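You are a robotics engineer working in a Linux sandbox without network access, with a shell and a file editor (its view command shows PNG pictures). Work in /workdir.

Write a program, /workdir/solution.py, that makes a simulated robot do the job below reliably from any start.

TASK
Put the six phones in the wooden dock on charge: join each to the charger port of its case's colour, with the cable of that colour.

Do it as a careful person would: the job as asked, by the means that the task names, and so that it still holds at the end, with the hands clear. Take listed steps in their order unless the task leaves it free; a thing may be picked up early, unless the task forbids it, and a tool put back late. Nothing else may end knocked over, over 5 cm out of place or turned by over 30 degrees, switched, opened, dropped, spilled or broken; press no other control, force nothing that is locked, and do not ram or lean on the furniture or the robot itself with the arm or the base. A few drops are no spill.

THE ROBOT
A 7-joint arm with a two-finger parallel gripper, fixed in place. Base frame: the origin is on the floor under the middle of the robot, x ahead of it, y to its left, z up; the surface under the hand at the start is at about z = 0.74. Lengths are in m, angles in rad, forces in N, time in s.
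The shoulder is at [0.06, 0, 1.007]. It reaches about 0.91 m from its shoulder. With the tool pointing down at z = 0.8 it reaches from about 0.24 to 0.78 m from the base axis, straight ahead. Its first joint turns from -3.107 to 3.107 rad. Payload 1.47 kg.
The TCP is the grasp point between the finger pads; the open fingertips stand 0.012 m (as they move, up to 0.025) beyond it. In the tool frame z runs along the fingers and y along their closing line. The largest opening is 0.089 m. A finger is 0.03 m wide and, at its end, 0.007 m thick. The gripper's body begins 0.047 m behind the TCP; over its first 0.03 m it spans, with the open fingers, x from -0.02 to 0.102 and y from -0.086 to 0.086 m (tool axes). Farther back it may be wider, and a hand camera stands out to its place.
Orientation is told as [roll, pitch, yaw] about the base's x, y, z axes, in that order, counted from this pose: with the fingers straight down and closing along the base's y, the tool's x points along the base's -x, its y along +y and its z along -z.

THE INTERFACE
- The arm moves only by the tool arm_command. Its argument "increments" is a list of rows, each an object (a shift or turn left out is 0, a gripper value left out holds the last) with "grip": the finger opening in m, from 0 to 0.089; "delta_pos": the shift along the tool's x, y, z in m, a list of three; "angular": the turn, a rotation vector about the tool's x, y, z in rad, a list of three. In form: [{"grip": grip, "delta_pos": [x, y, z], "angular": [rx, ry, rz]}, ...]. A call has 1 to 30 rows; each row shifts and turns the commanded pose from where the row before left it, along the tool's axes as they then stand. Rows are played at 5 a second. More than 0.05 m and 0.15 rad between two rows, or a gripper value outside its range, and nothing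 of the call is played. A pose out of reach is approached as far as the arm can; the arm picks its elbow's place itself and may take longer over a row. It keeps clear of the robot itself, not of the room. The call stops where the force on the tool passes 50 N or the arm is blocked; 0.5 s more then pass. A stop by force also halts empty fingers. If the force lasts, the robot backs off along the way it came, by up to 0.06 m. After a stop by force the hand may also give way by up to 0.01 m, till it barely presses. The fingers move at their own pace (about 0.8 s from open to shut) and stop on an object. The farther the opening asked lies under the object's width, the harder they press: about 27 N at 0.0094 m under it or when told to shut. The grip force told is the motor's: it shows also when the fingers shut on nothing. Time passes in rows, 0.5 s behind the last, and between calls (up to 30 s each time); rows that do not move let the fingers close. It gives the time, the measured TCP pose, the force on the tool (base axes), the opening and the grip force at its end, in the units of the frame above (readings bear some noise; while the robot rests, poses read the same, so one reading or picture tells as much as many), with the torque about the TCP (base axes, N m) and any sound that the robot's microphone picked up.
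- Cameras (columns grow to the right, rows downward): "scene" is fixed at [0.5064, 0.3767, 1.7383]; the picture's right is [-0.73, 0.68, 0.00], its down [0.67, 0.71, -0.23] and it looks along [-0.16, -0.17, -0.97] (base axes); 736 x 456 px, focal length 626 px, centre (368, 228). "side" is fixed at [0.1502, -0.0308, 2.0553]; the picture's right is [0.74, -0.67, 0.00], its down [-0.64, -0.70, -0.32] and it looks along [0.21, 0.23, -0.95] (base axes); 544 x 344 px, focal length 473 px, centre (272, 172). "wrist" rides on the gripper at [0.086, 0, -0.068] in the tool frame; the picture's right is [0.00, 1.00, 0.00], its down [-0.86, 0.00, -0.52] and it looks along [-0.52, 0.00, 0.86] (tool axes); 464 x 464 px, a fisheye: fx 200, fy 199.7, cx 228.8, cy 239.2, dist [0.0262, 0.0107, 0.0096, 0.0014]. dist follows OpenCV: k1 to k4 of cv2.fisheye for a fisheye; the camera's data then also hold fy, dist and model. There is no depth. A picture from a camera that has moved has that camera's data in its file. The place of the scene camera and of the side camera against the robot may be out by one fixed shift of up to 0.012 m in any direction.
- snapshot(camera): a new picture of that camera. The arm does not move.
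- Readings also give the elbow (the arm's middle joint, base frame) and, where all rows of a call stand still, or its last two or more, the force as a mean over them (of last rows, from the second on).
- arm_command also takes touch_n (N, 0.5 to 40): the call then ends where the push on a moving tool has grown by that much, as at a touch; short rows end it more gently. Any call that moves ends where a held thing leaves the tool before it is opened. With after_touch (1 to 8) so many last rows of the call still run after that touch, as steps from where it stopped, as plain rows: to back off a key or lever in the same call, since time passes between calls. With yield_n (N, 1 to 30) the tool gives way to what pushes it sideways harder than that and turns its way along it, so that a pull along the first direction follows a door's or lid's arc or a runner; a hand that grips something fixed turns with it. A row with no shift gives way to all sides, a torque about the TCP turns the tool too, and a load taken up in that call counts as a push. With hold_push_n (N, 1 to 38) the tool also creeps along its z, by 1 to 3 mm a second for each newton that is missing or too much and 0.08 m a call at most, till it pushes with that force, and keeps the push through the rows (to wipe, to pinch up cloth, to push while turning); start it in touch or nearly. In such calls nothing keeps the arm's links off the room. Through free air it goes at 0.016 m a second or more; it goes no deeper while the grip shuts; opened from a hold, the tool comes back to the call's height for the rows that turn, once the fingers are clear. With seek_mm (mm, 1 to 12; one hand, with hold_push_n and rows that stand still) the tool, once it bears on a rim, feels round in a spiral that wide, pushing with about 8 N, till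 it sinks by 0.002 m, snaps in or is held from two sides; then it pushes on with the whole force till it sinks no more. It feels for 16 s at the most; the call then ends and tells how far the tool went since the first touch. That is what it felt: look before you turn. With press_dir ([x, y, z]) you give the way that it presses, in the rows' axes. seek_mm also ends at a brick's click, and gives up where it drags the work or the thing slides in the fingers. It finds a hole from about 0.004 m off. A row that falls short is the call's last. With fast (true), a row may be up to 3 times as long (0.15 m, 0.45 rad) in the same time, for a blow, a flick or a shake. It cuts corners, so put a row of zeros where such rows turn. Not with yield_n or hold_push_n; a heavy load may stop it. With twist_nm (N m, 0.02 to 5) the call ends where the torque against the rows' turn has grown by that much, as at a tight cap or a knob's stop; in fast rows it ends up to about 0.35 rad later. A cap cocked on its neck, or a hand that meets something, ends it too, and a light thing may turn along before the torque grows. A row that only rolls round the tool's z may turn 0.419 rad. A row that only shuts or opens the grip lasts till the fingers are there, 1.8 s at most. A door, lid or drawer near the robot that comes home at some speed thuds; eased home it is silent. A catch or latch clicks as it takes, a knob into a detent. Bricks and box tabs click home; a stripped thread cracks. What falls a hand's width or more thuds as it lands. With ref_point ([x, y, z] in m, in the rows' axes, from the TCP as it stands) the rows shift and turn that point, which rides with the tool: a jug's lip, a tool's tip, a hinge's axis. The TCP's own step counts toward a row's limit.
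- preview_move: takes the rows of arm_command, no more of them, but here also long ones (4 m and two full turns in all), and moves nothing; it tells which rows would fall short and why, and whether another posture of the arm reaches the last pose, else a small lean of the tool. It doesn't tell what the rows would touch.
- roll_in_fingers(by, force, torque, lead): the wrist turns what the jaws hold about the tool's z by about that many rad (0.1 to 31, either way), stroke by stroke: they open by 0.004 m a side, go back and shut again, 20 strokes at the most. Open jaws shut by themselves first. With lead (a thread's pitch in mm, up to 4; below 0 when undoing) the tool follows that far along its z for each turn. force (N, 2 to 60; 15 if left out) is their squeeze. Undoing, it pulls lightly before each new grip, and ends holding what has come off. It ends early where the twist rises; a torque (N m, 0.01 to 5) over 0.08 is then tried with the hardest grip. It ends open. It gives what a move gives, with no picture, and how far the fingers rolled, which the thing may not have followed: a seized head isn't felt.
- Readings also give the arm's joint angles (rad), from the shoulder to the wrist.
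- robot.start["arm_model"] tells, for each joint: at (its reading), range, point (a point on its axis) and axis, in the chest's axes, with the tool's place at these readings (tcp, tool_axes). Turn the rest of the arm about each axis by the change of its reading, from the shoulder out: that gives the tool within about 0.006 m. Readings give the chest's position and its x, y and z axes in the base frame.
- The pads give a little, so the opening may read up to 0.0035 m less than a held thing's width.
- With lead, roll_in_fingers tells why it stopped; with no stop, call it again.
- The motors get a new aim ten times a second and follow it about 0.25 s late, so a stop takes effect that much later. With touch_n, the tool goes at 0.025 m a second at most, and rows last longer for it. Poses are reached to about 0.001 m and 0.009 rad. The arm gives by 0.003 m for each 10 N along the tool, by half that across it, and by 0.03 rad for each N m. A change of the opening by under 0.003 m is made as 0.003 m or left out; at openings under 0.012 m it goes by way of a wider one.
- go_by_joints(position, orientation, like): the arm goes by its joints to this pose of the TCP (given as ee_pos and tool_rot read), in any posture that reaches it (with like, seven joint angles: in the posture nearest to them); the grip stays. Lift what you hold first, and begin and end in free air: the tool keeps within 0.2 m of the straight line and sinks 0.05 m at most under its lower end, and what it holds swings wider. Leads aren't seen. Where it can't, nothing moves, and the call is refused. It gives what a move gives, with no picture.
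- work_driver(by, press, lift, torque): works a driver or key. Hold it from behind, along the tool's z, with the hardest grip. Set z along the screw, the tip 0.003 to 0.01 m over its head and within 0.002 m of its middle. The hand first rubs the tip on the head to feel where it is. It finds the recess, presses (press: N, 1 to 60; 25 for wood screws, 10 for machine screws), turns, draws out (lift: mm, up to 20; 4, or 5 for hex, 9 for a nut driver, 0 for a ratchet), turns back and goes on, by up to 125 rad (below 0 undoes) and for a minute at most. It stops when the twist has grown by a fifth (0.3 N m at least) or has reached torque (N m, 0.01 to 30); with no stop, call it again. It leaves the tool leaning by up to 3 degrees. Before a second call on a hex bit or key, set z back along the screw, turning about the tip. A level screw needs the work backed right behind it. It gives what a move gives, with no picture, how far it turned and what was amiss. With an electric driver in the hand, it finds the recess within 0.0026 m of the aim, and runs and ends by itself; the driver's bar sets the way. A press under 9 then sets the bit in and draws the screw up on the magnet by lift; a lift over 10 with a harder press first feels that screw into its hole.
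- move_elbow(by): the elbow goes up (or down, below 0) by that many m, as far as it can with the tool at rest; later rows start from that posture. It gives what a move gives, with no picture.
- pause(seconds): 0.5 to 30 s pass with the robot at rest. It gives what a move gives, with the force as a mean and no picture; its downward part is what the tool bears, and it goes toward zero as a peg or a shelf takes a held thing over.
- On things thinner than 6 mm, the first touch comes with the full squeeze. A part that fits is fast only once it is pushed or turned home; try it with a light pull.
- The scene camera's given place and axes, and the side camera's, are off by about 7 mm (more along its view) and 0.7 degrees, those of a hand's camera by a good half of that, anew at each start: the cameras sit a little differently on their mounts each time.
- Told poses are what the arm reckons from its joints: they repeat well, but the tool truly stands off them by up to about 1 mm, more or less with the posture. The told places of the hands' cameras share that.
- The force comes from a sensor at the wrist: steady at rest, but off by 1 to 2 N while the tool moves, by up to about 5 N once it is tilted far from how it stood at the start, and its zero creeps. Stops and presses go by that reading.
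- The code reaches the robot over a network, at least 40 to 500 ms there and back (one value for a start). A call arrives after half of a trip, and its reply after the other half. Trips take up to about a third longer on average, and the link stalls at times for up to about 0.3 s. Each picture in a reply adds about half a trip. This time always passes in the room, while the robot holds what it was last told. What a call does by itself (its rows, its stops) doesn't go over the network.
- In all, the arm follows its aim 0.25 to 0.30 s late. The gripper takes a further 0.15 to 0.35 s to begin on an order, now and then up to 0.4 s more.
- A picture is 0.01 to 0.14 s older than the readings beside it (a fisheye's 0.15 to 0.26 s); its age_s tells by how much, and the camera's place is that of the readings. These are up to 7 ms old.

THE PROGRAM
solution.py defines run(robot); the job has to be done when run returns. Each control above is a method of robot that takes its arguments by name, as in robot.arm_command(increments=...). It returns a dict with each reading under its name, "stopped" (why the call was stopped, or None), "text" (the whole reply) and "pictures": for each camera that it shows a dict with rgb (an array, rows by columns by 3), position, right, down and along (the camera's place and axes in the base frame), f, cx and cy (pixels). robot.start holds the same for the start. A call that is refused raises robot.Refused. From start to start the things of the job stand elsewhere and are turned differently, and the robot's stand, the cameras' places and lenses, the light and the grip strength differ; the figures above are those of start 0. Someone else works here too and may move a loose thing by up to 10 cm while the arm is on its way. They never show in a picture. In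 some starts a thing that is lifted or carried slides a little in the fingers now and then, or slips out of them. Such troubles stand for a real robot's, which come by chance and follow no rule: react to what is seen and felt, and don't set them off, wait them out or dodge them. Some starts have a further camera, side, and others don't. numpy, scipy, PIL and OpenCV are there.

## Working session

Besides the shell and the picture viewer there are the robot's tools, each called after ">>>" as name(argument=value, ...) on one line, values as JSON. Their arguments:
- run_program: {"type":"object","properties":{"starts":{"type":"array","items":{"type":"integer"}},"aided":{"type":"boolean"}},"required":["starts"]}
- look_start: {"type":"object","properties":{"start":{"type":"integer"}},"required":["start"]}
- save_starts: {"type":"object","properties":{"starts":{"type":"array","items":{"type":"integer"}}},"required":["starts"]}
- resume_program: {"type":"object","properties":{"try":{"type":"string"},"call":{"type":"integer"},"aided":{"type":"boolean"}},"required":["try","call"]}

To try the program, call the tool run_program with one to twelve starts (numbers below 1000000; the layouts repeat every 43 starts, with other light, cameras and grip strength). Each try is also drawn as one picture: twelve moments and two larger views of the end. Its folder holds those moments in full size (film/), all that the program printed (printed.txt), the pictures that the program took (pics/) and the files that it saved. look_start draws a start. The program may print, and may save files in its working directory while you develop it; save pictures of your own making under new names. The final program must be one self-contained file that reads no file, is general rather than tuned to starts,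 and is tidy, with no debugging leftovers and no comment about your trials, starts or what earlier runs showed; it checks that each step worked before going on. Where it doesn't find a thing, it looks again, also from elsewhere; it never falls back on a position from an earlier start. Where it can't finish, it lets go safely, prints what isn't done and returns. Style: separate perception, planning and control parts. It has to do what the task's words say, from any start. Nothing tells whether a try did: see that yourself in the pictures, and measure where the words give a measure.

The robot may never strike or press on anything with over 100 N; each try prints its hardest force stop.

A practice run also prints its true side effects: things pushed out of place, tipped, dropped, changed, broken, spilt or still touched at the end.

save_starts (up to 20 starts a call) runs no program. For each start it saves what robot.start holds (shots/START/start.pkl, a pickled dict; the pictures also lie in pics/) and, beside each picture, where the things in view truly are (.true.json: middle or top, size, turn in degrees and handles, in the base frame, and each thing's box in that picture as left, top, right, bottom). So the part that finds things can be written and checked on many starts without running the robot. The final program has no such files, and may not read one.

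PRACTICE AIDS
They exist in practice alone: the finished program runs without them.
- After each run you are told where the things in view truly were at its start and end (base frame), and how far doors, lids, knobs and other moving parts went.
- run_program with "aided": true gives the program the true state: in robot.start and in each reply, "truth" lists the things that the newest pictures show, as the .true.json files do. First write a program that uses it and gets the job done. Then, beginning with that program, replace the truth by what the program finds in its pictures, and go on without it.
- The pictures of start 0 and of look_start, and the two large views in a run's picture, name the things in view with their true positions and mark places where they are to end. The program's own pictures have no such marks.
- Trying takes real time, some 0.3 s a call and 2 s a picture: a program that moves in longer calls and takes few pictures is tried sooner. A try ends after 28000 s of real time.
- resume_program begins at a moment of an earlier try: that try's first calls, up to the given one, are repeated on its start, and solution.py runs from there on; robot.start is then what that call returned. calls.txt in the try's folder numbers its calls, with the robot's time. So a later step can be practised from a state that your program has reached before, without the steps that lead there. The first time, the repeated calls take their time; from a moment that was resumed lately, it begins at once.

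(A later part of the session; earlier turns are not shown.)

```bash
cd /workdir && cat src/c_dock.py
```

```text
# ======================================================================================
# Perception: the charger, the phones and the camera's mount
# ======================================================================================

def label_candidates(view):
    """Middles and long-side directions of strongly coloured patches of a label's size."""
    step = 0.002
    grid = plane_grid(np.array([*view.camera.p[:2], TABLE_Z + LABEL[2]]), [1, 0, 0], [0, 1, 0], 1.1, 1.1, step)
    rgb, seen = view.sample(grid)
    logs = log_colour(rgb)
    found = []
    for threshold in (0.45, 0.7):
        mask = ((logs.max(axis=2) - logs.min(axis=2) > threshold) & seen).astype(np.uint8)
        mask = cv2.morphologyEx(mask, cv2.MORPH_OPEN, disc(5))
        for contour in cv2.findContours(mask, cv2.RETR_LIST, cv2.CHAIN_APPROX_SIMPLE)[0]:
            (col, row), size, _ = cv2.minAreaRect(contour)
            if 0.018 < max(size) * step < 0.038 and 0.008 < min(size) * step < 0.024:
                found.append(grid[0, 0, :2] + np.array([col, row]) * step)
    return found


def name_colours(shades):
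    """Give each of six log colours, taken against the charger's grey, a different name."""
    shades = shades - np.minimum(shades.max(axis=1, keepdims=True) - SHADES["black"][0], 0.0)
    costs = np.linalg.norm(shades[:, None] - np.array([SHADES[colour] for colour in COLOURS]), axis=2)
    rows, names = linear_sum_assignment(costs)
    return [COLOURS[name] for name in names], costs[rows, names]


def read_labels(view, dock):
    """The log colours of the six labels and of the grey between them, or None if out of view."""
    middles = np.array([in_bay(LABEL, bay) for bay in range(BAYS)])[:, None]
    labels, labels_seen = view.sample(dock.apply(middles + [[0.0, y, 0.0] for y in (-0.005, 0.0, 0.005)]))
    gaps, gaps_seen = view.sample(dock.apply(
        middles[:-1] + [[x, y, 0.0] for x in (0.0, 0.006) for y in (-0.025, -0.045, -0.065)]))
    if not labels_seen.all() or gaps_seen.mean() < 0.7:
        return None
    return np.median(log_colour(labels), axis=1), np.median(log_colour(gaps[gaps_seen]), axis=0)


def find_dock(view, tolerance):
    """The rough dock frame from one picture of the whole charger, or None."""
    best, best_cost = None, tolerance
    for first, second in itertools.combinations(label_candidates(view), 2):
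        span = second - first
        bays = round(np.linalg.norm(span) / BAY_PITCH)
        if not 2 <= bays < BAYS or abs(np.linalg.norm(span) / (bays * BAY_PITCH) - 1) > 0.07:
            continue
        heading = np.arctan2(span[1], span[0]) + np.pi / 2
        if unit(heading) @ first < 0:
            heading += np.pi
        for bay in np.arange(bays / 2, BAYS - bays / 2 - 0.5):
            dock = level_pose(*(first + second) / 2, TABLE_Z, heading)
            dock = dock.shifted(-dock.R @ (in_bay(LABEL, bay) * [1, 1, 0]))
            reading = read_labels(view, dock)
            if reading is not None:
                costs = name_colours(reading[0] - reading[1])[1]
                if 0.5 * (costs.mean() + costs.max()) < best_cost:
                    best, best_cost = dock, 0.5 * (costs.mean() + costs.max())
    debug("dock cost", best_cost)  # DEV
    return best


def locate_mark(view, centre, right, down, size, search, strength, step=0.00025):
    """The pixel of a patch near centre on a known plane, or None; strength rates the picture's pixels."""
    rim = 12 * step
    grid = plane_grid(centre, right, down, size[0] + rim + 2 * search, size[1] + rim + 2 * search, step)
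    rgb, seen = view.sample(grid)
    values = strength(rgb)
    inner, outer = (tuple(int((side + extra) / step) | 1 for side in size) for extra in (0, rim))
    score = cv2.GaussianBlur(cv2.blur(values, inner) - cv2.blur(values, outer), (0, 0), 1.5)
    score[cv2.blur(seen.astype(np.float32), outer) < 0.999] = -np.inf
    reach = int(search / step)
    middle_row, middle_col = np.array(values.shape) // 2
    score = score[middle_row - reach:middle_row + reach + 1, middle_col - reach:middle_col + reach + 1]
    row, col = np.unravel_index(score.argmax(), score.shape)
    if min(row, col) == 0 or max(row, col) == 2 * reach or score[row - 1:row + 2, col - 1:col + 2].min() < 3.0:
        return None
    shift = [index - reach + 0.5 * (line[0] - line[2]) / (line[0] - 2 * line[1] + line[2] - 1e-9)
             for index, line in ((col, score[row, col - 1:col + 2]), (row, score[row - 1:row + 2, col]))]
    return view.project(centre + step * (shift[0] * right + shift[1] * down))


def locate_label(view, dock, bay, colour, search):
    """A label by its hue, or, a white or black one, by how much lighter or darker it is than its ground."""
    centre = dock.apply(in_bay(LABEL, bay))
    if np.linalg.norm(centre - view.camera.p) > 0.27:
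        return None

    def strength(rgb):
        likeness = log_colour(rgb) @ colour_axis(colour)
        return 100 * np.clip(likeness - np.median(likeness), -0.2, 0.6)

    return locate_mark(view, centre, dock.R[:, 0], dock.R[:, 1], LABEL_SIZE, search, strength, step=0.0007)


def locate_lamp(view, dock, bay, search):
    centre = dock.apply(in_bay(LAMP, bay))
    eye = dock.inverse().apply(view.camera.p)
    sight_at_phone_top = np.interp(PHONE_TOP, [LAMP[2], eye[2]], [LAMP[0], eye[0]])
    if np.linalg.norm(centre - view.camera.p) > 0.27 or sight_at_phone_top > PHONE_PORT[0] - 0.002:
        return None
    return locate_mark(view, centre, dock.R[:, 0], dock.R[:, 1], (0.003, 0.003), search,
                       lambda rgb: 2 * rgb[..., 1] - rgb[..., 0] * 0.5 - rgb[..., 2] * 0.5)


def locate_port(view, dock, point, shape, search):
    centre = dock.apply(point)
    ray = centre - view.camera.p
    if np.linalg.norm(ray) > 0.24 or ray @ dock.R[:, 0] < 0.35 * np.linalg.norm(ray):
        return None
    return locate_mark(view, centre, dock.R[:, 1], dock.R[:, 2], (shape.tip_width + 0.0006, shape.tip_height + 0.0006),
                       search, lambda rgb: -60 * np.log(np.maximum(rgb.max(axis=2), 0) + 20))


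def calibrate(views, dock, colours):
    """Fit the camera's mount and the dock frame to the charger's labels, lamps and ports in many views.

    Returns the mount and the dock frame, or None where too few of the marks agree.
    """
    def unpack(x):
        for view in views:
            view.set_mount(x[:6])
        return level_pose(*x[6:])

    def misfit(x, marks):
        frame = unpack(x)
        errors = [view.project(frame.apply(point)) - pixel for view, point, pixel in marks]
        return np.concatenate(errors + [x[:3] / 0.03, x[3:6] / 0.04, [(x[8] - TABLE_Z) / 0.003]])

    x = np.r_[np.zeros(6), dock.p, dock.heading]
    for search, scale in ((0.024, 3.0), (0.012, 1.0), (0.005, 0.6), (0.003, 0.3)):
        dock, marks = unpack(x), []
        for view, bay in itertools.product(views, range(BAYS)):
            port = in_bay(CHARGER_PORT, bay)
            if search > 0.01:
                found = [(in_bay(LABEL, bay), locate_label(view, dock, bay, colours[bay], search))]
            else:
                found = [(in_bay(LAMP, bay), locate_lamp(view, dock, bay, search)),
                         (port, locate_port(view, dock, port, WIDE, search))]
            marks += [(view, point, pixel) for point, pixel in found if pixel is not None]
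        if len(marks) < 8:
            return None
        fit = least_squares(misfit, x, args=(marks,), loss="cauchy", f_scale=scale, x_scale=0.001)
        x, errors = fit.x, np.linalg.norm(fit.fun[:-7].reshape(-1, 2), axis=1)
        debug("calibrate", len(marks), np.percentile(errors, [50, 90]).round(2), x.round(4))  # DEV
    agreeing = {round(point[1], 3) for (_, point, _), error in zip(marks, errors) if error < 1.0}
    return (x[:6], unpack(x)) if len(agreeing) == BAYS and np.median(errors) < 0.8 else None


def case_colours(views, dock, label_names):
    """The colour of the phone in each bay, from the rim of its case; a close call goes to the bay's label."""
    rim = np.array([[x, PHONE_PORT[1] + y, PHONE_TOP] for x in (0.042, 0.055, 0.07) for y in (-0.031, 0.031)])
    shades = []
    for bay in range(BAYS):
        points, samples = dock.apply(in_bay(rim, bay)), []
        for view in views:
            if np.linalg.norm(points.mean(axis=0) - view.camera.p) < 0.25:
                rgb, seen = view.sample(points[None])
                samples.extend(log_colour(rgb[seen]))
        shades.append(np.percentile(samples, 35, axis=0) if samples else np.full(3, np.nan))
    expected = np.array([SHADES[name] for name in label_names])
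    departure = np.array(shades) - expected
    shades = expected + 0.7 * np.nan_to_num(departure - np.nanmedian(departure, axis=0))
    debug("cases", name_colours(shades))  # DEV
    return name_colours(shades)[0]
```

```bash
cd /workdir && cat src/d_cables.py
```

```text
# ======================================================================================
# Perception: the cables. All places are in the dock frame.
# ======================================================================================

CELL = 0.001
MAP_X, MAP_Y = (-0.35, 0.0), (-0.68, 0.2)
MAP_SHAPE = (round((MAP_X[1] - MAP_X[0]) / CELL), round((MAP_Y[1] - MAP_Y[0]) / CELL))


def to_cells(points):
    """Column and row in the table map: the charger lies along its top."""
    points = np.asarray(points, float)
    return np.stack([MAP_Y[1] - points[..., 1], MAP_X[1] - points[..., 0]], axis=-1) / CELL


def from_cells(cols, rows):
    return np.stack([MAP_X[1] - np.asarray(rows) * CELL, MAP_Y[1] - np.asarray(cols) * CELL], axis=-1)


def map_points(height):
    rows, cols = np.indices(MAP_SHAPE)
    return np.dstack([from_cells(cols, rows), np.full(MAP_SHAPE, height)])


def look_up(image, points):
    cells = to_cells(points)
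    return map_coordinates(image, [cells[..., 1], cells[..., 0]], order=1)


def ramp(values, low, high):
    return np.clip((values - low) / (high - low), 0.0, 1.0)


def colour_layers(view, dock):
    """For each cable colour, how surely each pixel of a picture shows it (0 to 1)."""
    patch = plane_grid(np.array([-0.14, -0.26, 0.0]), [1, 0, 0], [0, 1, 0], 0.2, 0.56, 0.004)
    rgb, seen = view.sample(dock.apply(patch))
    mat = np.median(rgb[seen] if seen.any() else view.rgb[view.clear > 0], axis=0)
    filled = np.where(view.clear[..., None] > 0, np.minimum(view.rgb, 1.35 * mat), mat)
    ground = cv2.medianBlur(filled[::2, ::2].clip(0, 255).astype(np.uint8), 55)
    ground = log_colour(cv2.resize(ground.astype(np.float32), filled.shape[1::-1]))
    logs = log_colour(view.rgb)
    lighter = (logs - ground).mean(axis=2)
    tint = cv2.GaussianBlur(logs, (0, 0), 0.6) - (log_colour(mat) - MAT_TINT).astype(np.float32)
    tint -= tint.mean(axis=2, keepdims=True)
    saturation = np.linalg.norm(tint, axis=2) + 1e-6
    layers = {}
    for colour in COLOURS[:4]:
        hue = np.array(SHADES[colour], np.float32) - np.float32(np.mean(SHADES[colour]))
        along = tint @ hue / (hue @ hue)
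        along *= ramp(along * np.linalg.norm(hue) / saturation, 0.8, 0.9)
        peak = cv2.dilate(along, disc(7))
        layers[colour] = ramp(along / np.maximum(peak, 0.1), 0.5, 0.85) * ramp(peak, 0.28, 0.5)
    plain = 1 - ramp(saturation, 0.25, 0.36)
    bluer = cv2.GaussianBlur((logs - ground)[..., 2] - (logs - ground)[..., 0], (0, 0), 0.6)
    fringe = cv2.dilate(np.maximum(layers["blue"], layers["green"]), disc(7))
    layers["white"] = plain * ramp(lighter, 0.2, 0.6)
    layers["black"] = plain * (1 - fringe) * ramp(bluer - 0.04 * lighter, 0.07, 0.17) * ramp(lighter, 0.25, 0.05)
    groove = np.minimum(cv2.morphologyEx(lighter, cv2.MORPH_BLACKHAT, disc(11)), -lighter)
    beside_others = cv2.dilate(np.max([layers[colour] for colour in COLOURS[:5]], axis=0), disc(7))
    layers["black cord"] = plain * (1 - beside_others) * ramp(groove, 0.25, 0.45)
    return {colour: layer.astype(np.float32) for colour, layer in layers.items()}


@dataclass
class Sight:
    """A view of the cables, with its colour layers."""
    view: View
    dock: Pose

    def __post_init__(self):
        self.layers = colour_layers(self.view, self.dock)
        self.eye = self.dock.inverse().apply(self.view.camera.p)

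    def project(self, points):
        return self.view.project(self.dock.apply(points))


def blend(sights, height, images_of):
    """A map of the table at a height, each place taken from the cameras most nearly above it."""
    points = map_points(height)
    total, weights = 0.0, 1e-30
    for sight in sights:
        values, seen = sight.view.sample_pixels(sight.project(points), images_of(sight))
        offset = np.linalg.norm(points[..., :2] - sight.eye[:2], axis=2)
        weight = (seen * np.exp(-(offset / 0.06) ** 2).clip(1e-20))[..., None]
        total, weights = total + values * weight, weights + weight
    return (total / weights).astype(np.float32)


def find_mat(sights):
    """The low and high corner of the dark mat that the cables lie on."""
    logs = log_colour(blend(sights, 0.0, lambda sight: sight.view.rgb))
    shade = logs - np.median(logs[40:240, 200:700], axis=(0, 1))
    like = (shade.mean(axis=2) < 0.4) & (shade.mean(axis=2) > -1.0) & (np.ptp(shade, axis=2) < 0.12)
    like = cv2.morphologyEx(like.astype(np.uint8), cv2.MORPH_OPEN, disc(5))
    like = cv2.morphologyEx(like, cv2.MORPH_CLOSE, np.ones((1, 31), np.uint8))
    _, labels, stats, _ = cv2.connectedComponentsWithStats(like)
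    mat = labels == 1 + stats[1:, cv2.CC_STAT_AREA].argmax()
    cols, rows = (np.flatnonzero(mat.sum(axis) > 0.4 * mat.sum(axis).max()) for axis in (0, 1))
    return from_cells(cols[-1], rows[-1]), from_cells(cols[0], max(rows[0], 0.018 / CELL))


def on_mat(points, mat, margin=0.0):
    points = np.asarray(points)[..., :2]
    return ((points > mat[0] + margin) & (points < mat[1] - margin)).all(axis=-1)


def table_map(sights, mat):
    """One map of the table for each colour. White and a black cord tell from their ground only on the mat."""
    maps = {}
    for names in (COLOURS[:4], (*COLOURS[4:], "black cord")):
        merged = blend(sights, 0.005, lambda sight: np.dstack([sight.layers[name] for name in names]))
        maps.update(zip(names, np.moveaxis(merged.clip(0, 1), 2, 0).copy()))
    points = map_points(0.0)
    inside = on_mat(points, mat, 0.006)
    maps["white"] *= inside
    maps["black"] *= on_mat(points, (mat[0] - [0.012, 0.06], mat[1] + [0.0, 0.03]))
    bodies = cv2.morphologyEx(np.max([maps[colour] for colour in COLOURS], axis=0), cv2.MORPH_OPEN, disc(7))
    maps["black"] = np.maximum(maps["black"], maps.pop("black cord") * inside * (cv2.dilate(bodies, disc(21)) < 0.5))
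    return {colour: image * (points[..., 0] > mat[0][0] - 0.018) for colour, image in maps.items()}


def near(maps, place, radius):
    inside = np.linalg.norm(map_points(0.0)[..., :2] - place, axis=2) < radius
    return {colour: image * inside for colour, image in maps.items()}


@dataclass
class Plug:
    colour: str
    shape: PlugShape
    pose: Pose
    score: float = 0.0

    @property
    def xy(self):
        return self.pose.p[:2]

    @property
    def roll(self):
        """The turn about its own axis from lying on a broad face, within a quarter turn."""
        return float(wrap(2 * np.arctan2(self.pose.R[2, 1], self.pose.R[2, 2])) / 2)

    @property
    def pitch(self):
        return float(np.arcsin(self.pose.R[2, 0]))

    def point(self, along):
        return self.pose.apply([along, 0.0, 0.0])


def plug_template(shape, tip_alike):
    """Points around a plug seen from above, with weights: positive on it, negative beside it."""
    points = plane_grid(np.array([-0.006, 0.0, 0.0]), [1, 0, 0], [0, 1, 0], 0.07, 0.03, 0.001).reshape(-1, 3)
    along, across = points[:, 0], abs(points[:, 1])
    half_length, half_width = shape.length / 2, shape.width / 2
    outside = np.maximum(abs(along) - half_length, across - half_width)
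    tip = (along > half_length) & (along < half_length + shape.tip_length + 0.001) & (across < shape.tip_width / 2 + 0.001)
    tail = (along < -half_length) & (across < 0.0035 + 0.15 * (-half_length - along))
    weights = np.where(outside < 0, 1.0, np.where((outside > 0.001) & (outside < 0.005) & ~tail, -0.8, 0.0))
    weights[tip & tip_alike] = 0.0
    weights[tail & (across < 0.0015) & (along > -half_length - 0.014)] = 1.0
    weights[(along > half_length + shape.tip_length + 0.002) & (across < 0.0015)] = -1.0
    return points[weights != 0, :2], weights[weights != 0]


def match_template(evidence, start, template):
    """The best place and heading of a template near start, and its score (1 at the most)."""
    points, weights = template

    def rate(poses):
        cos, sin = np.cos(poses[:, 2:]), np.sin(poses[:, 2:])
        placed = np.stack([poses[:, :1] + cos * points[:, 0] - sin * points[:, 1],
                           poses[:, 1:2] + sin * points[:, 0] + cos * points[:, 1]], axis=-1)
        return (look_up(evidence, placed) @ weights + weights.sum()) / (2 * weights[weights > 0].sum())

    poses = np.array([[*(start + shift * unit(heading)), heading]
                      for heading in np.arange(24) * np.pi / 12 for shift in (-0.005, 0.0, 0.005)])
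    steps = np.array(list(itertools.product((0, -1, 1), repeat=3))) * [1, 1, 60]
    results = []
    for pose in poses[np.argsort(-rate(poses))[:3]]:
        for size in (0.002, 0.002, 0.001, 0.001, 0.0005):
            scores = rate(pose + size * steps)
            pose = pose + size * steps[scores.argmax()]
        results.append((scores.max(), pose))
    return max(results, key=lambda result: result[0])


def plug_candidates(maps, colour):
    """For each thick patch of the colour, its best reading as a wide and as a narrow plug."""
    own = maps[colour]
    hidden = np.max([maps[other] for other in COLOURS[:4] if other != colour], axis=0)
    evidence = np.maximum(2 * own - 1, hidden - 1).astype(np.float32)
    thickness = cv2.GaussianBlur(own, (0, 0), 4.0)
    candidates = []
    for _ in range(5):
        row, col = np.unravel_index(thickness.argmax(), thickness.shape)
        if thickness[row, col] < 0.5:
            break
        readings = {}
        for shape in (WIDE, NARROW):
            score, (x, y, heading) = match_template(evidence, from_cells(col, row),
                                                    plug_template(shape, colour in ("white", "black")))
            readings[shape] = Plug(colour, shape, level_pose(x, y, shape.height / 2, wrap(heading)), float(score))
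        candidates.append(readings)
        best = max(readings.values(), key=lambda plug: plug.score)
        ends = [tuple(to_cells(best.point(along)).round().astype(int)) for along in (-0.012, 0.016)]
        cv2.line(thickness, *ends, 0.0, 16)
        cv2.circle(thickness, (int(col), int(row)), 8, 0.0, -1)
    return candidates


def find_plugs(maps, colour, seated):
    """The likeliest loose plugs of a colour by shape; seated gives the ports of those that are plugged in."""
    shapes = [shape for shape in SHAPES if shape not in seated]
    candidates = [readings for readings in plug_candidates(maps, colour)
                  if all(np.linalg.norm(readings[WIDE].xy - port[:2] + [0.018, 0]) > 0.02 for port in seated.values())]
    best, best_score = {}, 0.0
    for choice in itertools.permutations(candidates + [None] * len(shapes), len(shapes)):
        plugs = {shape: readings[shape] for shape, readings in zip(shapes, choice) if readings}
        ends = [plug.xy for plug in plugs.values()] + [port[:2] for port in seated.values()]
        score = sum(plug.score - 0.5 for plug in plugs.values())
        if score > best_score and (len(ends) < 2 or 0.008 < np.linalg.norm(ends[0] - ends[1]) < CORD_LENGTH + 0.05):
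            best, best_score = plugs, score
    return best


def trace_cord(maps, mat, colour, start, end):
    """The cord's path between two points, as the cheapest way through the map of its colour."""
    unsure = np.maximum(np.max(list(maps.values()), axis=0), ~on_mat(map_points(0.0), mat, 0.008))
    own = cv2.GaussianBlur(maps[colour], (0, 0), 1.0)
    cost = (1.0 + (1 - own) ** 2 * (100.0 - 88.0 * cv2.dilate(unsure.astype(np.float32), disc(3))))[::2, ::2]
    index = np.arange(cost.size).reshape(cost.shape)
    pairs = [(index[:, :-1], index[:, 1:], 1.0), (index[:-1], index[1:], 1.0),
             (index[:-1, :-1], index[1:, 1:], 2 ** 0.5), (index[:-1, 1:], index[1:, :-1], 2 ** 0.5)]
    first, second = (np.concatenate([pair[k].ravel() for pair in pairs]) for k in (0, 1))
    lengths = np.concatenate([np.full(pair[0].size, pair[2]) for pair in pairs])
    graph = coo_matrix((lengths * (cost.flat[first] + cost.flat[second]), (first, second)), (cost.size, cost.size))
    source, node = (index[tuple(np.clip((to_cells(point)[::-1] / 2).round().astype(int), 0, np.array(cost.shape) - 1))]
                    for point in (end, start))
    before = dijkstra(graph.tocsr(), directed=False, indices=source, return_predecessors=True)[1]
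    path = [node]
    while path[-1] != source:
        path.append(before[path[-1]])
    rows, cols = np.unravel_index(path, cost.shape)
    return from_cells(2 * cols, 2 * rows)


def soft_hull(outline, pixels):
    """1 inside the convex hull of the outline's points and 0 outside, with a soft edge."""
    corners = outline[cv2.convexHull(outline.astype(np.float32), returnPoints=False)[:, 0]]
    edges = np.roll(corners, -1, axis=0) - corners
    inward = edges[:, ::-1] * [-1, 1] / np.linalg.norm(edges, axis=1, keepdims=True).clip(1e-9)
    depth = (pixels @ inward.T - (corners * inward).sum(axis=1)).min(axis=1)
    return 0.5 + 0.5 * np.tanh(depth / 1.1)


def plug_parts(shape):
    """Corner points of the body, the strain relief, the tip and the wedge that holds the cord."""
    length, width, height, bevel = shape.length / 2, shape.width / 2, shape.height / 2, 0.0026

    def prism(*sections):
        return np.array([[x, y * side, z * up] for x, y, z in sections for side in (1, -1) for up in (1, -1)])

    body = prism(*[(x, width - a, height - b) for x in (-length, length) for a, b in ((bevel, 0), (0, bevel))])
    relief = prism((-length, 0.0027, 0.002), (-length - 0.008, 0.0018, 0.0015))
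    tip = prism(*[(x, shape.tip_width / 2 + 0.001, shape.tip_height / 2 + 0.001)
                  for x in (length - 0.0005, length + shape.tip_length + 0.002)])
    wedge = prism((-length - 0.007, 0.004, 0.004), (-length - 0.03, 0.014, 0.008))
    return body, relief, tip, wedge


def fit_plug(sights, guess, shape, roll):
    """Fit a plug's full pose to its outlines in several views. The score is 1 for a perfect fit."""
    body, relief, tip, wedge = plug_parts(shape)

    def pose_of(x):
        return Pose(x[:3], Rotation.from_euler("ZYX", x[3:]).as_matrix())

    def window(sight, pose):
        around = np.zeros_like(sight.view.clear)
        outline = sight.project(pose.apply(np.sign(body) * (abs(body) + [0.007, 0.005, 0.004])))
        cv2.fillConvexPoly(around, cv2.convexHull(outline.round().astype(np.int32)), 1)
        rows, cols = np.nonzero(around & sight.view.clear)
        pixels = np.stack([cols, rows], axis=1)
        others = np.max([sight.layers[name][rows, cols] for name in COLOURS[:4] if name != guess.colour], axis=0)
        weight = (1 - others) * (1 - soft_hull(sight.project(pose.apply(wedge)), pixels))
        if guess.colour in ("white", "black"):
            weight *= 1 - soft_hull(sight.project(pose.apply(tip)), pixels)
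        return pixels, sight.layers[guess.colour][rows, cols], weight

    def misfit(x, windows):
        pose, errors = pose_of(x), []
        for sight, (pixels, shown, weight) in zip(sights, windows):
            drawn = np.maximum(*(soft_hull(sight.project(pose.apply(part)), pixels) for part in (body, relief)))
            errors.append((drawn - shown) * weight)
        lowest = pose.apply(body)[:, 2].min()
        return np.concatenate(errors + [[np.arctan(lowest / 0.002) * 3.0, x[4] / 0.2, np.sin(2 * x[5]) / 0.6]])

    x = np.r_[guess.xy, (shape.height * np.cos(roll) + shape.width * abs(np.sin(roll))) / 2, guess.pose.heading, 0.0, roll]
    for _ in range(3):
        windows = [window(sight, pose_of(x)) for sight in sights]
        fit = least_squares(misfit, x, args=(windows,), x_scale=[0.001] * 3 + [0.1] * 3, diff_step=None, max_nfev=12)
        x = fit.x
    area = sum((shown * weight).sum() for _, shown, weight in windows)
    return Plug(guess.colour, shape, pose_of(x), float(1 - 2 * fit.cost / max(area, 1.0)))


def measure_plug(sights, guess, shapes):
    """The best fit over the given shapes, whether the plug lies flat, leans or stands on its edge."""
    fits = [fit_plug(sights, guess, shape, roll) for shape in shapes for roll in (0.0, np.pi / 2)]
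    debug("  fits", [(plug.shape.name, round(plug.roll, 2), round(plug.score, 3)) for plug in fits])  # DEV
    return max(fits, key=lambda plug: plug.score)


@dataclass
class Cable:
    """A cable's loose plugs by shape, and its cord's path from the wide plug on where both ends are known."""
    colour: str
    plugs: dict
    cord: np.ndarray

    @property
    def upside_down(self):
        """Whether a loose cable curls the other way, so that its narrow plug would come down beside the wrong phone."""
        x, y = (self.cord - self.cord[:1]).T
        return len(self.plugs) == 2 and (x[:-1] @ y[1:] - y[:-1] @ x[1:]) / 2 < -0.001


@dataclass
class Table:
    """What one survey shows: a map for each colour, and the loose plugs and cord of each cable."""
    maps: dict
    cables: dict


def read_table(sights, mat, seated):
    """The table in a survey's pictures; seated gives, for each colour, the ports of the plugs that are in."""
    maps = table_map(sights, mat)
    cables = {}
    for colour in COLOURS:
        plugs = find_plugs(maps, colour, seated[colour])
        ends = ([plug.point(-plug.shape.length / 2) for plug in plugs.values()]
                + [port - [0.035, 0, 0] for port in seated[colour].values()])
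        cord = trace_cord(maps, mat, colour, *ends) if plugs and len(ends) == 2 else np.zeros((0, 2))
        cables[colour] = Cable(colour, plugs, cord)
    return Table(maps, cables)


def plug_edges(view, pose, colour, shape, shifts):
    """How strongly a picture shows a plug's rear edge and its sides, were it drawn back from a pose by each shift."""
    half = shape.width / 2
    strip = plane_grid(np.array([-0.02, 0.0, shape.height / 2 - 0.001]), [1, 0, 0], [0, 1, 0], 0.08, 0.03, 0.0005)
    bluer_than_shaded_mat = np.array([-2.0, 0.0, 2.0]) * (colour == "black" and shape is WIDE)
    likeness = log_colour(view.sample(pose.apply(strip))[0]) @ (colour_axis(colour) + bluer_than_shaded_mat)
    along, across = strip[0, :, 0] + shape.length / 2, strip[:, 0, 1]

    def bands(low, high):
        return np.array([likeness[(side * across > low) & (side * across < high)].mean(axis=0) for side in (1, -1)])

    def stretch(profiles, low, high):
        return np.array([profiles[:, (along + shift > low) & (along + shift < high)].mean(axis=1) for shift in shifts])

    body, beside = bands(0.003, half - 0.001), bands(half + 0.0025, half + 0.006)
    rear = stretch(body, 0.0, 0.004) - stretch(body, -0.004, 0.0)
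    return rear.min(axis=1), stretch(body - beside, 0.001, 0.008).mean(axis=1)


def drawn_out(view, seat, colour, shape):
    """How far a plug stands back from its seat; None where it is not in its port."""
    shifts = np.arange(-0.003, 0.026 if shape is NARROW else 0.011, 0.0005)
    rear, sides = plug_edges(view, seat, colour, shape, shifts)
    best = np.argmax(rear + 0.3 * sides)
    debug("seat", colour, shape.name, round(shifts[best] * 1000, 1), round(min(rear[best], sides[best]), 2), 1)  # DEV
    return float(shifts[best]) if min(rear[best], sides[best]) > 0.2 else None


def has_slid(view, pose, colour, shape):
    """Whether a held plug's rear edge shows far from where it was taken."""
    shifts = np.arange(-0.02, 0.012, 0.0005)
    rear = plug_edges(view, pose, colour, shape, shifts)[0]
    debug("held", colour, shape.name, round(shifts[rear.argmax()] * 1000, 1), rear.max().round(2), rear[abs(shifts) < 0.004].max().round(2))  # DEV
    return rear.max() > 0.3 and rear[abs(shifts) < 0.005].max() < 0.4 * rear.max()
```

```bash
cd /workdir && cat src/e_plan.py src/f_arm.py
```

```text
# ======================================================================================
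# Planning: grips and reach
# ======================================================================================

def within_reach(hand):
    return np.linalg.norm(hand.p - WRIST_TO_TCP * hand.R[:, 2] - SHOULDER) <= WRIST_REACH


def leaned(hand):
    """The hand's pose, leaned back toward the robot as far as its reach demands."""
    outward = (hand.p - SHOULDER) * [1, 1, 0]
    axis = np.cross(outward, [0.0, 0.0, 1.0]) / np.linalg.norm(outward)
    poses = [Pose(hand.p, turn(axis * angle) @ hand.R) for angle in np.arange(0.0, 0.9, 0.02)]
    return next((pose for pose in poses if within_reach(pose)), poses[-1])


def resting_pose(plug):
    """A measured plug's pose as the closing fingers will line it up, with small errors in height and pitch taken out."""
    shape = plug.shape
    pitch = np.interp(plug.pitch, [-0.6, -0.21, -0.1, -0.04, 0.2, 0.3, 0.6], [-0.6, -0.21, -0.15, 0.0, 0.0, 0.3, 0.6])
    lowest = max(shape.height / 2 + shape.length / 2 * abs(np.sin(pitch)),
                 shape.tip_height / 2 - (shape.length / 2 + shape.tip_length) * np.sin(pitch))
    height = lowest if plug.pose.p[2] < lowest + 0.003 else plug.pose.p[2] - 0.001
    return Pose(np.array([*plug.xy, height]), about_z(plug.pose.heading) @ turn([0.0, -pitch, 0.0]))


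def grip_on(shape, lying, tilt):
    """The hand in the frame of a plug that it holds by its sides, clear of its front and of what it lies on."""
    hand = hand_pose(0.0, 0.0, 0.0, 0.0, tilt)
    corner = np.array([shape.length / 2 - FINGER_SETBACK, 0.0, -shape.height / 2])
    hand = hand.shifted(corner - hand.R @ [FINGER_HALF_WIDTH, 0.0, FINGER_REACH])
    ends = [[side * FINGER_HALF_WIDTH, 0.0, FINGER_REACH] for side in (1, -1)]
    ground = lying.apply([[side * shape.length / 2, 0.0, -shape.height / 2] for side in (1, -1)])[:, 2].min()
    return hand.shifted([0.0, 0.0, max(ground + 0.0008 - (lying @ hand).apply(ends)[:, 2].min(), 0.0)])


def plan_grip(shape, lying, goals):
    """The least tilted grip that reaches a plug where it lies and at its goals, and the hand's pose for taking it.

    For the taking alone the hand may also roll a little: the closing fingers line the plug up.
    """
    tilts = max(-np.arcsin(lying.R[2, 0]), 0.0) + np.arange(0.0, 0.5, 0.025)
    for tilt, roll in sorted(itertools.product(tilts, (0.0, 0.08, -0.08, 0.16, -0.16)),
                             key=lambda pair: pair[0] + 1.5 * abs(pair[1])):
        grip = grip_on(shape, lying, tilt)
        taking = lying @ Pose(np.array([0.0, 0.0, 0.012 * abs(roll)]), turn([roll, 0.0, 0.0])) @ grip
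        if within_reach(taking) and all(within_reach(goal @ grip) for goal in goals):
            break
    return grip, taking


# ======================================================================================
# Planning: which cable next, and where to lay it. Costs are in units of one parking move.
# ======================================================================================

SPREAD = np.array([0.0, 0.044])
HANDLE_COSTS = {WIDE: 0.0, CORD: 1.4, NARROW: 2.6}
MOST_MOVES = 10
DRAG = 0.06


def seat_of(ports, colour, shape):
    return level_pose(*ports[colour, shape] - [shape.length / 2, 0.0, 0.0], 0.0)


def patch(pose, along, across, step=0.001):
    """The points of a rectangle, given by its limits in a pose's frame."""
    grid = np.meshgrid(np.arange(*along, step), np.arange(*across, step), [0.0])
    return pose.apply(np.stack(grid, axis=-1).reshape(-1, 3))


def finger_prints(plug, step=0.001):
    """The two patches of table that the fingers come down on."""
    shape = plug.shape
    pose = level_pose(*plug.pose.p, plug.pose.heading)
    along = (shape.length / 2 - 0.033, shape.length / 2 - 0.002)
    across = (shape.width / 2 + 0.002, shape.width / 2 + FINGER_THICKNESS + 0.005)
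    left = patch(level_pose(0.0, 0.0, 0.0, 0.0), along, across, step)
    return pose.apply(np.vstack([left, left * [1, -1, 1]]))


def covered_area(image, points):
    return float(look_up(image, points).sum())


def hindrance(table, plug, other):
    """The cost of lifting a cable by this plug while the cable of another colour lies where it does."""
    own, others, shape = table.maps[plug.colour], table.maps[other], plug.shape
    body = patch(plug.pose, (-shape.length / 2 - 0.015, shape.length / 2), (-shape.width / 2, shape.width / 2))
    cord = table.cables[plug.colour].cord
    on_top = np.maximum(look_up(others, cord) - look_up(own, cord), 0).sum() if len(cord) else 0.0
    return (3.0 * ramp(covered_area(others, finger_prints(plug)), 8, 60)
            + 3.0 * ramp(covered_area(others, body), 15, 50) + 1.3 * ramp(on_top, 0.2, 1.2))


def in_loop(points, ports, colour):
    """Which of the points lie under the loop that a cable makes once it is plugged in."""
    left, right = ports[colour, WIDE][1] + 0.008, ports[colour, NARROW][1] - 0.022
    return (points[:, 0] > -0.145) & (points[:, 1] < left) & (points[:, 1] > right)


def loop_hindrance(cable, handle, ports, other):
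    """The cost of lifting a cable by a plug once the cable of another colour is plugged in."""
    trailing = [plug.pose.p for plug in cable.plugs.values() if plug is not handle]
    return (3.0 * ramp(in_loop(finger_prints(handle), ports, other).mean(), 0.0, 0.15)
            + 0.5 * in_loop(np.reshape(trailing, (-1, 3)), ports, other).sum())


def landing_cost(table, ports, colour, other):
    """The cost of laying a narrow plug beside its cable's charger port while another cable lies where it does."""
    pose = level_pose(*(ports[colour, WIDE][:2] - SPREAD), 0.0, 0.0)
    inner = covered_area(table.maps[other], patch(pose, (-0.06, -0.005), (-0.018, 0.022)))
    outer = covered_area(table.maps[other], patch(pose, (-0.075, -0.005), (-0.026, 0.03)))
    return 2.0 * ramp(inner, 5, 60) + 0.8 * ramp(outer, 5, 200)


@dataclass
class Record:
    """What has been done with one cable: its plugs that are in, and what went wrong since it was last laid out."""
    seated: set = field(default_factory=set)
    faults: Counter = field(default_factory=Counter)
    tried: list = field(default_factory=list)
    moves: int = 0


@dataclass
class Step:
    """What to do next, with which handle. A parked cable's handle goes to place, drawn left by drag as it sinks."""
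    kind: str
    handle: Plug
    place: np.ndarray = None
    drag: float = 0.0


def choose_step(table, ports, records):
    """Finish a cable that is half in; else begin on a loose one; else take out one that is stuck half in."""
    half_in = {colour: next(shape for shape in SHAPES if shape not in record.seated)
               for colour, record in records.items() if len(record.seated) == 1}

    def finishing(patience):
        return next((Step("join", table.cables[colour].plugs[shape]) for colour, shape in half_in.items()
                     if shape in table.cables[colour].plugs and records[colour].faults[shape] < patience[shape]), None)

    step = (finishing({NARROW: 2, WIDE: 2}) or step_for_loose(table, ports, records)
            or finishing({NARROW: 3, WIDE: 6}))
    stuck = [colour for colour, shape in half_in.items() if shape is NARROW and records[colour].moves < MOST_MOVES]
    if step or not stuck:
        return step
    colour = min(stuck, key=lambda colour: records[colour].moves)
    handle = Plug(colour, WIDE, seat_of(ports, colour, WIDE))
    return Step("unplug", handle, parking_place(table, ports, handle))


def cord_handle(maps, colour, near_to, reach, toward, tried=()):
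    """A straight stretch of cord near a place with room for the fingers, pointing to the nearest of some points."""
    own, everything = cv2.dilate(maps[colour], disc(3)), np.max(list(maps.values()), axis=0)
    rows, cols = np.nonzero(maps[colour][::2, ::2] > 0.5)
    places = from_cells(2 * cols, 2 * rows)
    places = places[(places[:, 0] < -0.04) & (np.linalg.norm(places - near_to, axis=1) < reach)]
    if len(places) == 0:
        return None
    away = 4.0 * np.linalg.norm(places - near_to, axis=1)
    away += sum(np.linalg.norm(places - place, axis=1) < 0.02 for place in tried)
    best, best_cost = None, np.inf
    for heading in np.arange(24) * np.pi / 24:
        stretch = Plug(colour, CORD, level_pose(0.0, 0.0, 0.0, heading))
        line = patch(stretch.pose, (-0.012, 0.0121), (0.0, 0.001), 0.002)[:, :2]
        prints = finger_prints(stretch, step=0.002)[:, :2]
        shown, covered = (look_up(image, places[:, None] + points).mean(axis=1)
                          for image, points in ((own, line), (everything, prints)))
        costs = np.where(shown > 0.6, away + 2.0 * (1 - shown) + 12.0 * covered, np.inf)
        if costs.min() < best_cost:
            place, best_cost = places[costs.argmin()], costs.min()
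            ahead = min((point - place for point in toward), key=np.linalg.norm)
            best = level_pose(*place, 0.0008, heading + np.pi * (unit(heading) @ ahead < 0))
    return best and Plug(colour, CORD, best)


def choose_handle(table, colour, record):
    """What to lift a loose cable by: its wide plug; else its cord, by which it can be turned over; else its narrow plug."""
    if record.moves >= MOST_MOVES:
        return None
    plugs = table.cables[colour].plugs
    ends = [plugs[shape].xy for shape in SHAPES if shape in plugs]
    costs = {shape: cost + record.faults[shape] for shape, cost in HANDLE_COSTS.items()}
    costs[CORD] -= 3.0 * (table.cables[colour].upside_down and record.moves < MOST_MOVES - 3)
    for shape in sorted(costs, key=costs.get):
        handle = plugs.get(shape)
        if shape is CORD and ends:
            handle = cord_handle(table.maps, colour, ends[0], 0.6 * CORD_LENGTH, ends, record.tried)
        elif shape is CORD:
            middle = from_cells(MAP_SHAPE[1] / 2, 0)
            handle = cord_handle(table.maps, colour, middle, np.inf, [middle], record.tried)
        if handle and record.faults[shape] < 4:
            return handle
    return None


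def step_for_loose(table, ports, records):
    """The first step of the cheapest way to plug in all loose cables, parking some out of the way first."""
    unplugged = [colour for colour in COLOURS if not records[colour].seated]
    handles = {colour: choose_handle(table, colour, records[colour]) for colour in unplugged}
    loose = frozenset(colour for colour in unplugged if handles[colour])
    stuck = frozenset(unplugged) - loose
    pairs = [(a, b) for a in loose for b in unplugged if a != b]
    hinder = {(a, b): hindrance(table, handles[a], b) for a, b in pairs}
    looped = {(a, b): loop_hindrance(table.cables[a], handles[a], ports, b) for a, b in pairs}
    crowd = {(a, b): landing_cost(table, ports, a, b) for a, b in pairs}

    @functools.lru_cache(maxsize=None)
    def cheapest(lying, parked):
        options = [] if lying or parked else [(0.0, None)]
        for colour in sorted(lying | parked):
            others, record, lift = lying - {colour}, records[colour], 0.0
            if colour in lying:
                lift = (sum(hinder[colour, other] for other in others | stuck)
                        + sum(looped[colour, other] for other in loose - lying - parked)
                        + 0.3 * (sum(record.faults.values()) + (handles[colour].shape is not WIDE)) * len(others))
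                parking = 1.0 + 1.5 * record.moves + 0.01 * len(others)
                options.append((lift + parking + cheapest(others, parked | {colour})[0], ("park", colour)))
            if colour in parked or handles[colour].shape is WIDE:
                landing = sum(crowd[colour, other] for other in others | stuck)
                options.append((lift + landing + cheapest(others, parked - {colour})[0], ("join", colour)))
        return min(options, key=lambda option: option[0])

    cost, first = cheapest(loose, frozenset())
    debug("plan", round(cost, 2), first)  # DEV
    if first is None:
        return None
    kind, colour = first
    handle = handles[colour]
    return Step(kind, handle) if kind == "join" else parking_step(table, ports, handle)


def parking_place(table, ports, handle):
    """A place for the plug that a cable is lifted by, such that its wide plug lies clear of all loops to come."""
    rest = [colour for colour in COLOURS if colour != handle.colour]
    others = np.max([table.maps[colour] for colour in rest], axis=0)
    wides = [table.cables[colour].plugs[WIDE] for colour in rest if WIDE in table.cables[colour].plugs]

    def cost(place):
        pose = level_pose(*place, 0.0, 0.0)
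        wide = patch(pose, (-0.03, 0.028), (-0.025, 0.025), 0.002)
        whole = patch(pose, (-0.14, 0.025), (-0.058, 0.014), 0.002)
        buried = [abs(other.xy - place + [0.055, 0.022]) < [0.11, 0.06] for other in wides]
        return (sum(3.0 * ramp(in_loop(wide, ports, colour).mean(), 0.0, 0.1) for colour in rest)
                + 3.0 * ramp(4 * covered_area(others, wide), 5, 150) + 1.5 * ramp(4 * covered_area(others, whole), 10, 400)
                + 3.0 * sum(np.all(inside) for inside in buried)
                + np.linalg.norm(place - handle.xy) + 2.0 * abs(place[0] + 0.14))

    places = [np.array([x, y]) for x in (-0.12, -0.15, -0.175) for y in np.arange(-0.5, 0.041, 0.01)]
    debug("parking", min(map(cost, places)))  # DEV
    return min(places, key=cost)


def parking_step(table, ports, handle):
    """Park a cable with its wide plug on the left. Unless that plug is the handle, a drag spreads the two ends."""
    cable, place = table.cables[handle.colour], parking_place(table, ports, handle)
    if handle.shape is WIDE:
        return Step("park", handle, place)
    if handle.shape is NARROW:
        goes_left = cable.upside_down
    elif len(cable.cord):
        goes_left = np.linalg.norm(cable.cord - handle.xy, axis=1).argmin() < len(cable.cord) / 2
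    else:
        goes_left = NARROW not in cable.plugs
    return Step("park", handle, place, DRAG) if goes_left else Step("park", handle, place - [0.0, DRAG], -DRAG)

# ======================================================================================
# Control: the arm
# ======================================================================================

TOOL_AT_REST = np.diag([-1.0, 1.0, -1.0])


class Arm:
    """Moves the hand to poses in the base frame, keeping track of the pose last commanded."""

    def __init__(self, robot):
        self.robot = robot
        self.reading = robot.start
        self.aim = self.pose

    @property
    def pose(self):
        turned = Rotation.from_euler("xyz", self.reading["tool_rot"]).as_matrix()
        return Pose(np.array(self.reading["ee_pos"], float), turned @ TOOL_AT_REST)

    @property
    def gap(self):
        return self.reading["finger_gap"]

    @property
    def force(self):
        return np.array(self.reading["contact_force"], float)

    def heard(self, sound):
        return any("heard" in line and sound in line for line in self.reading["text"].splitlines())

    def picture(self):
        return self.robot.snapshot(camera="wrist")["pictures"]["wrist"]

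    def unfold(self, target):
        """Go to a pose by the joints, into a posture with the elbow up and the wrist untwisted."""
        bearing = np.arctan2(*(target.p - SHOULDER)[1::-1])
        posture = [bearing, 0.0, 0.0, 1.9, 0.0, 1.2, wrap(bearing - target.heading)]
        angles = Rotation.from_matrix(target.R @ TOOL_AT_REST).as_euler("xyz")
        try:
            self.reading = self.robot.go_by_joints(position=target.p.tolist(), orientation=angles.tolist(),
                                                   like=[float(angle) for angle in posture])
            self.aim = self.pose if self.reading["stopped"] else target
        except self.robot.Refused:
            self.move(target, rest=2)

    def play(self, poses, rest=0, grip=None, **options):
        """Go through the poses, one a row. Returns False where the arm was stopped on the way."""
        poses = list(poses)
        poses += [poses[-1] if poses else self.aim] * rest
        for first in range(0, len(poses), 30):
            rows = []
            for pose in poses[first:first + 30]:
                step, self.aim = self.aim.inverse() @ pose, pose
                rows.append({"delta_pos": step.p.tolist(), "angular": turn_vector(step.R).tolist()})
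            if grip is not None:
                rows[0]["grip"] = float(grip)
            self.reading = self.robot.arm_command(increments=rows, **options)
            if self.reading["stopped"] or "hold_push_n" in options:
                self.aim = self.pose
                return not self.reading["stopped"]
        return True

    def path(self, start, target, step=0.045, eased=False):
        """Poses along the straight line; the hand turns by the way that keeps its last joint in range."""
        bearings = [np.arctan2(*(pose.p - SHOULDER)[1::-1]) for pose in (start, target)]
        headings = [bearing + wrap(pose.heading - bearing) for bearing, pose in zip(bearings, (start, target))]
        swing = headings[1] - headings[0]
        lean = turn_vector(start.R.T @ about_z(-swing) @ target.R)
        length = max(np.linalg.norm(target.p - start.p) / step, (abs(swing) + np.linalg.norm(lean)) / 0.14, 1e-6)
        shares = np.linspace(0.0, 1.0, 1 + int(np.ceil(max(2 * length, 5) if eased else length)))[1:]
        if eased:
            shares -= np.sin(2 * np.pi * shares) / (2 * np.pi)
        return [Pose(start.p + share * (target.p - start.p), about_z(share * swing) @ start.R @ turn(share * lean))
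                for share in shares]

    def move(self, *targets, step=0.045, eased=False, **options):
        legs = [self.path(start, target, step, eased) for start, target in zip((self.aim,) + targets, targets)]
        return self.play(itertools.chain(*legs), **options)

    def settle(self, target, **options):
        """Move through free air, and then take out what error the readings show."""
        moved = self.move(target, rest=2, **options)
        for _ in range(2):
            error = target.inverse() @ self.pose
            if not moved or (np.linalg.norm(error.p) < 0.0008 and np.linalg.norm(turn_vector(error.R)) < 0.012):
                break
            self.aim = self.pose
            moved = self.move(target, rest=2)
        return moved

        self.reading = self.robot.arm_command(increments=[{"grip": float(opening)}])

    def rise(self, height, **options):
        """Straight up to a height, unless the hand is there already."""
        if self.aim.p[2] < height - 0.002:
            self.move(leaned(self.aim.shifted([0.0, 0.0, height - self.aim.p[2]])), **options)
```

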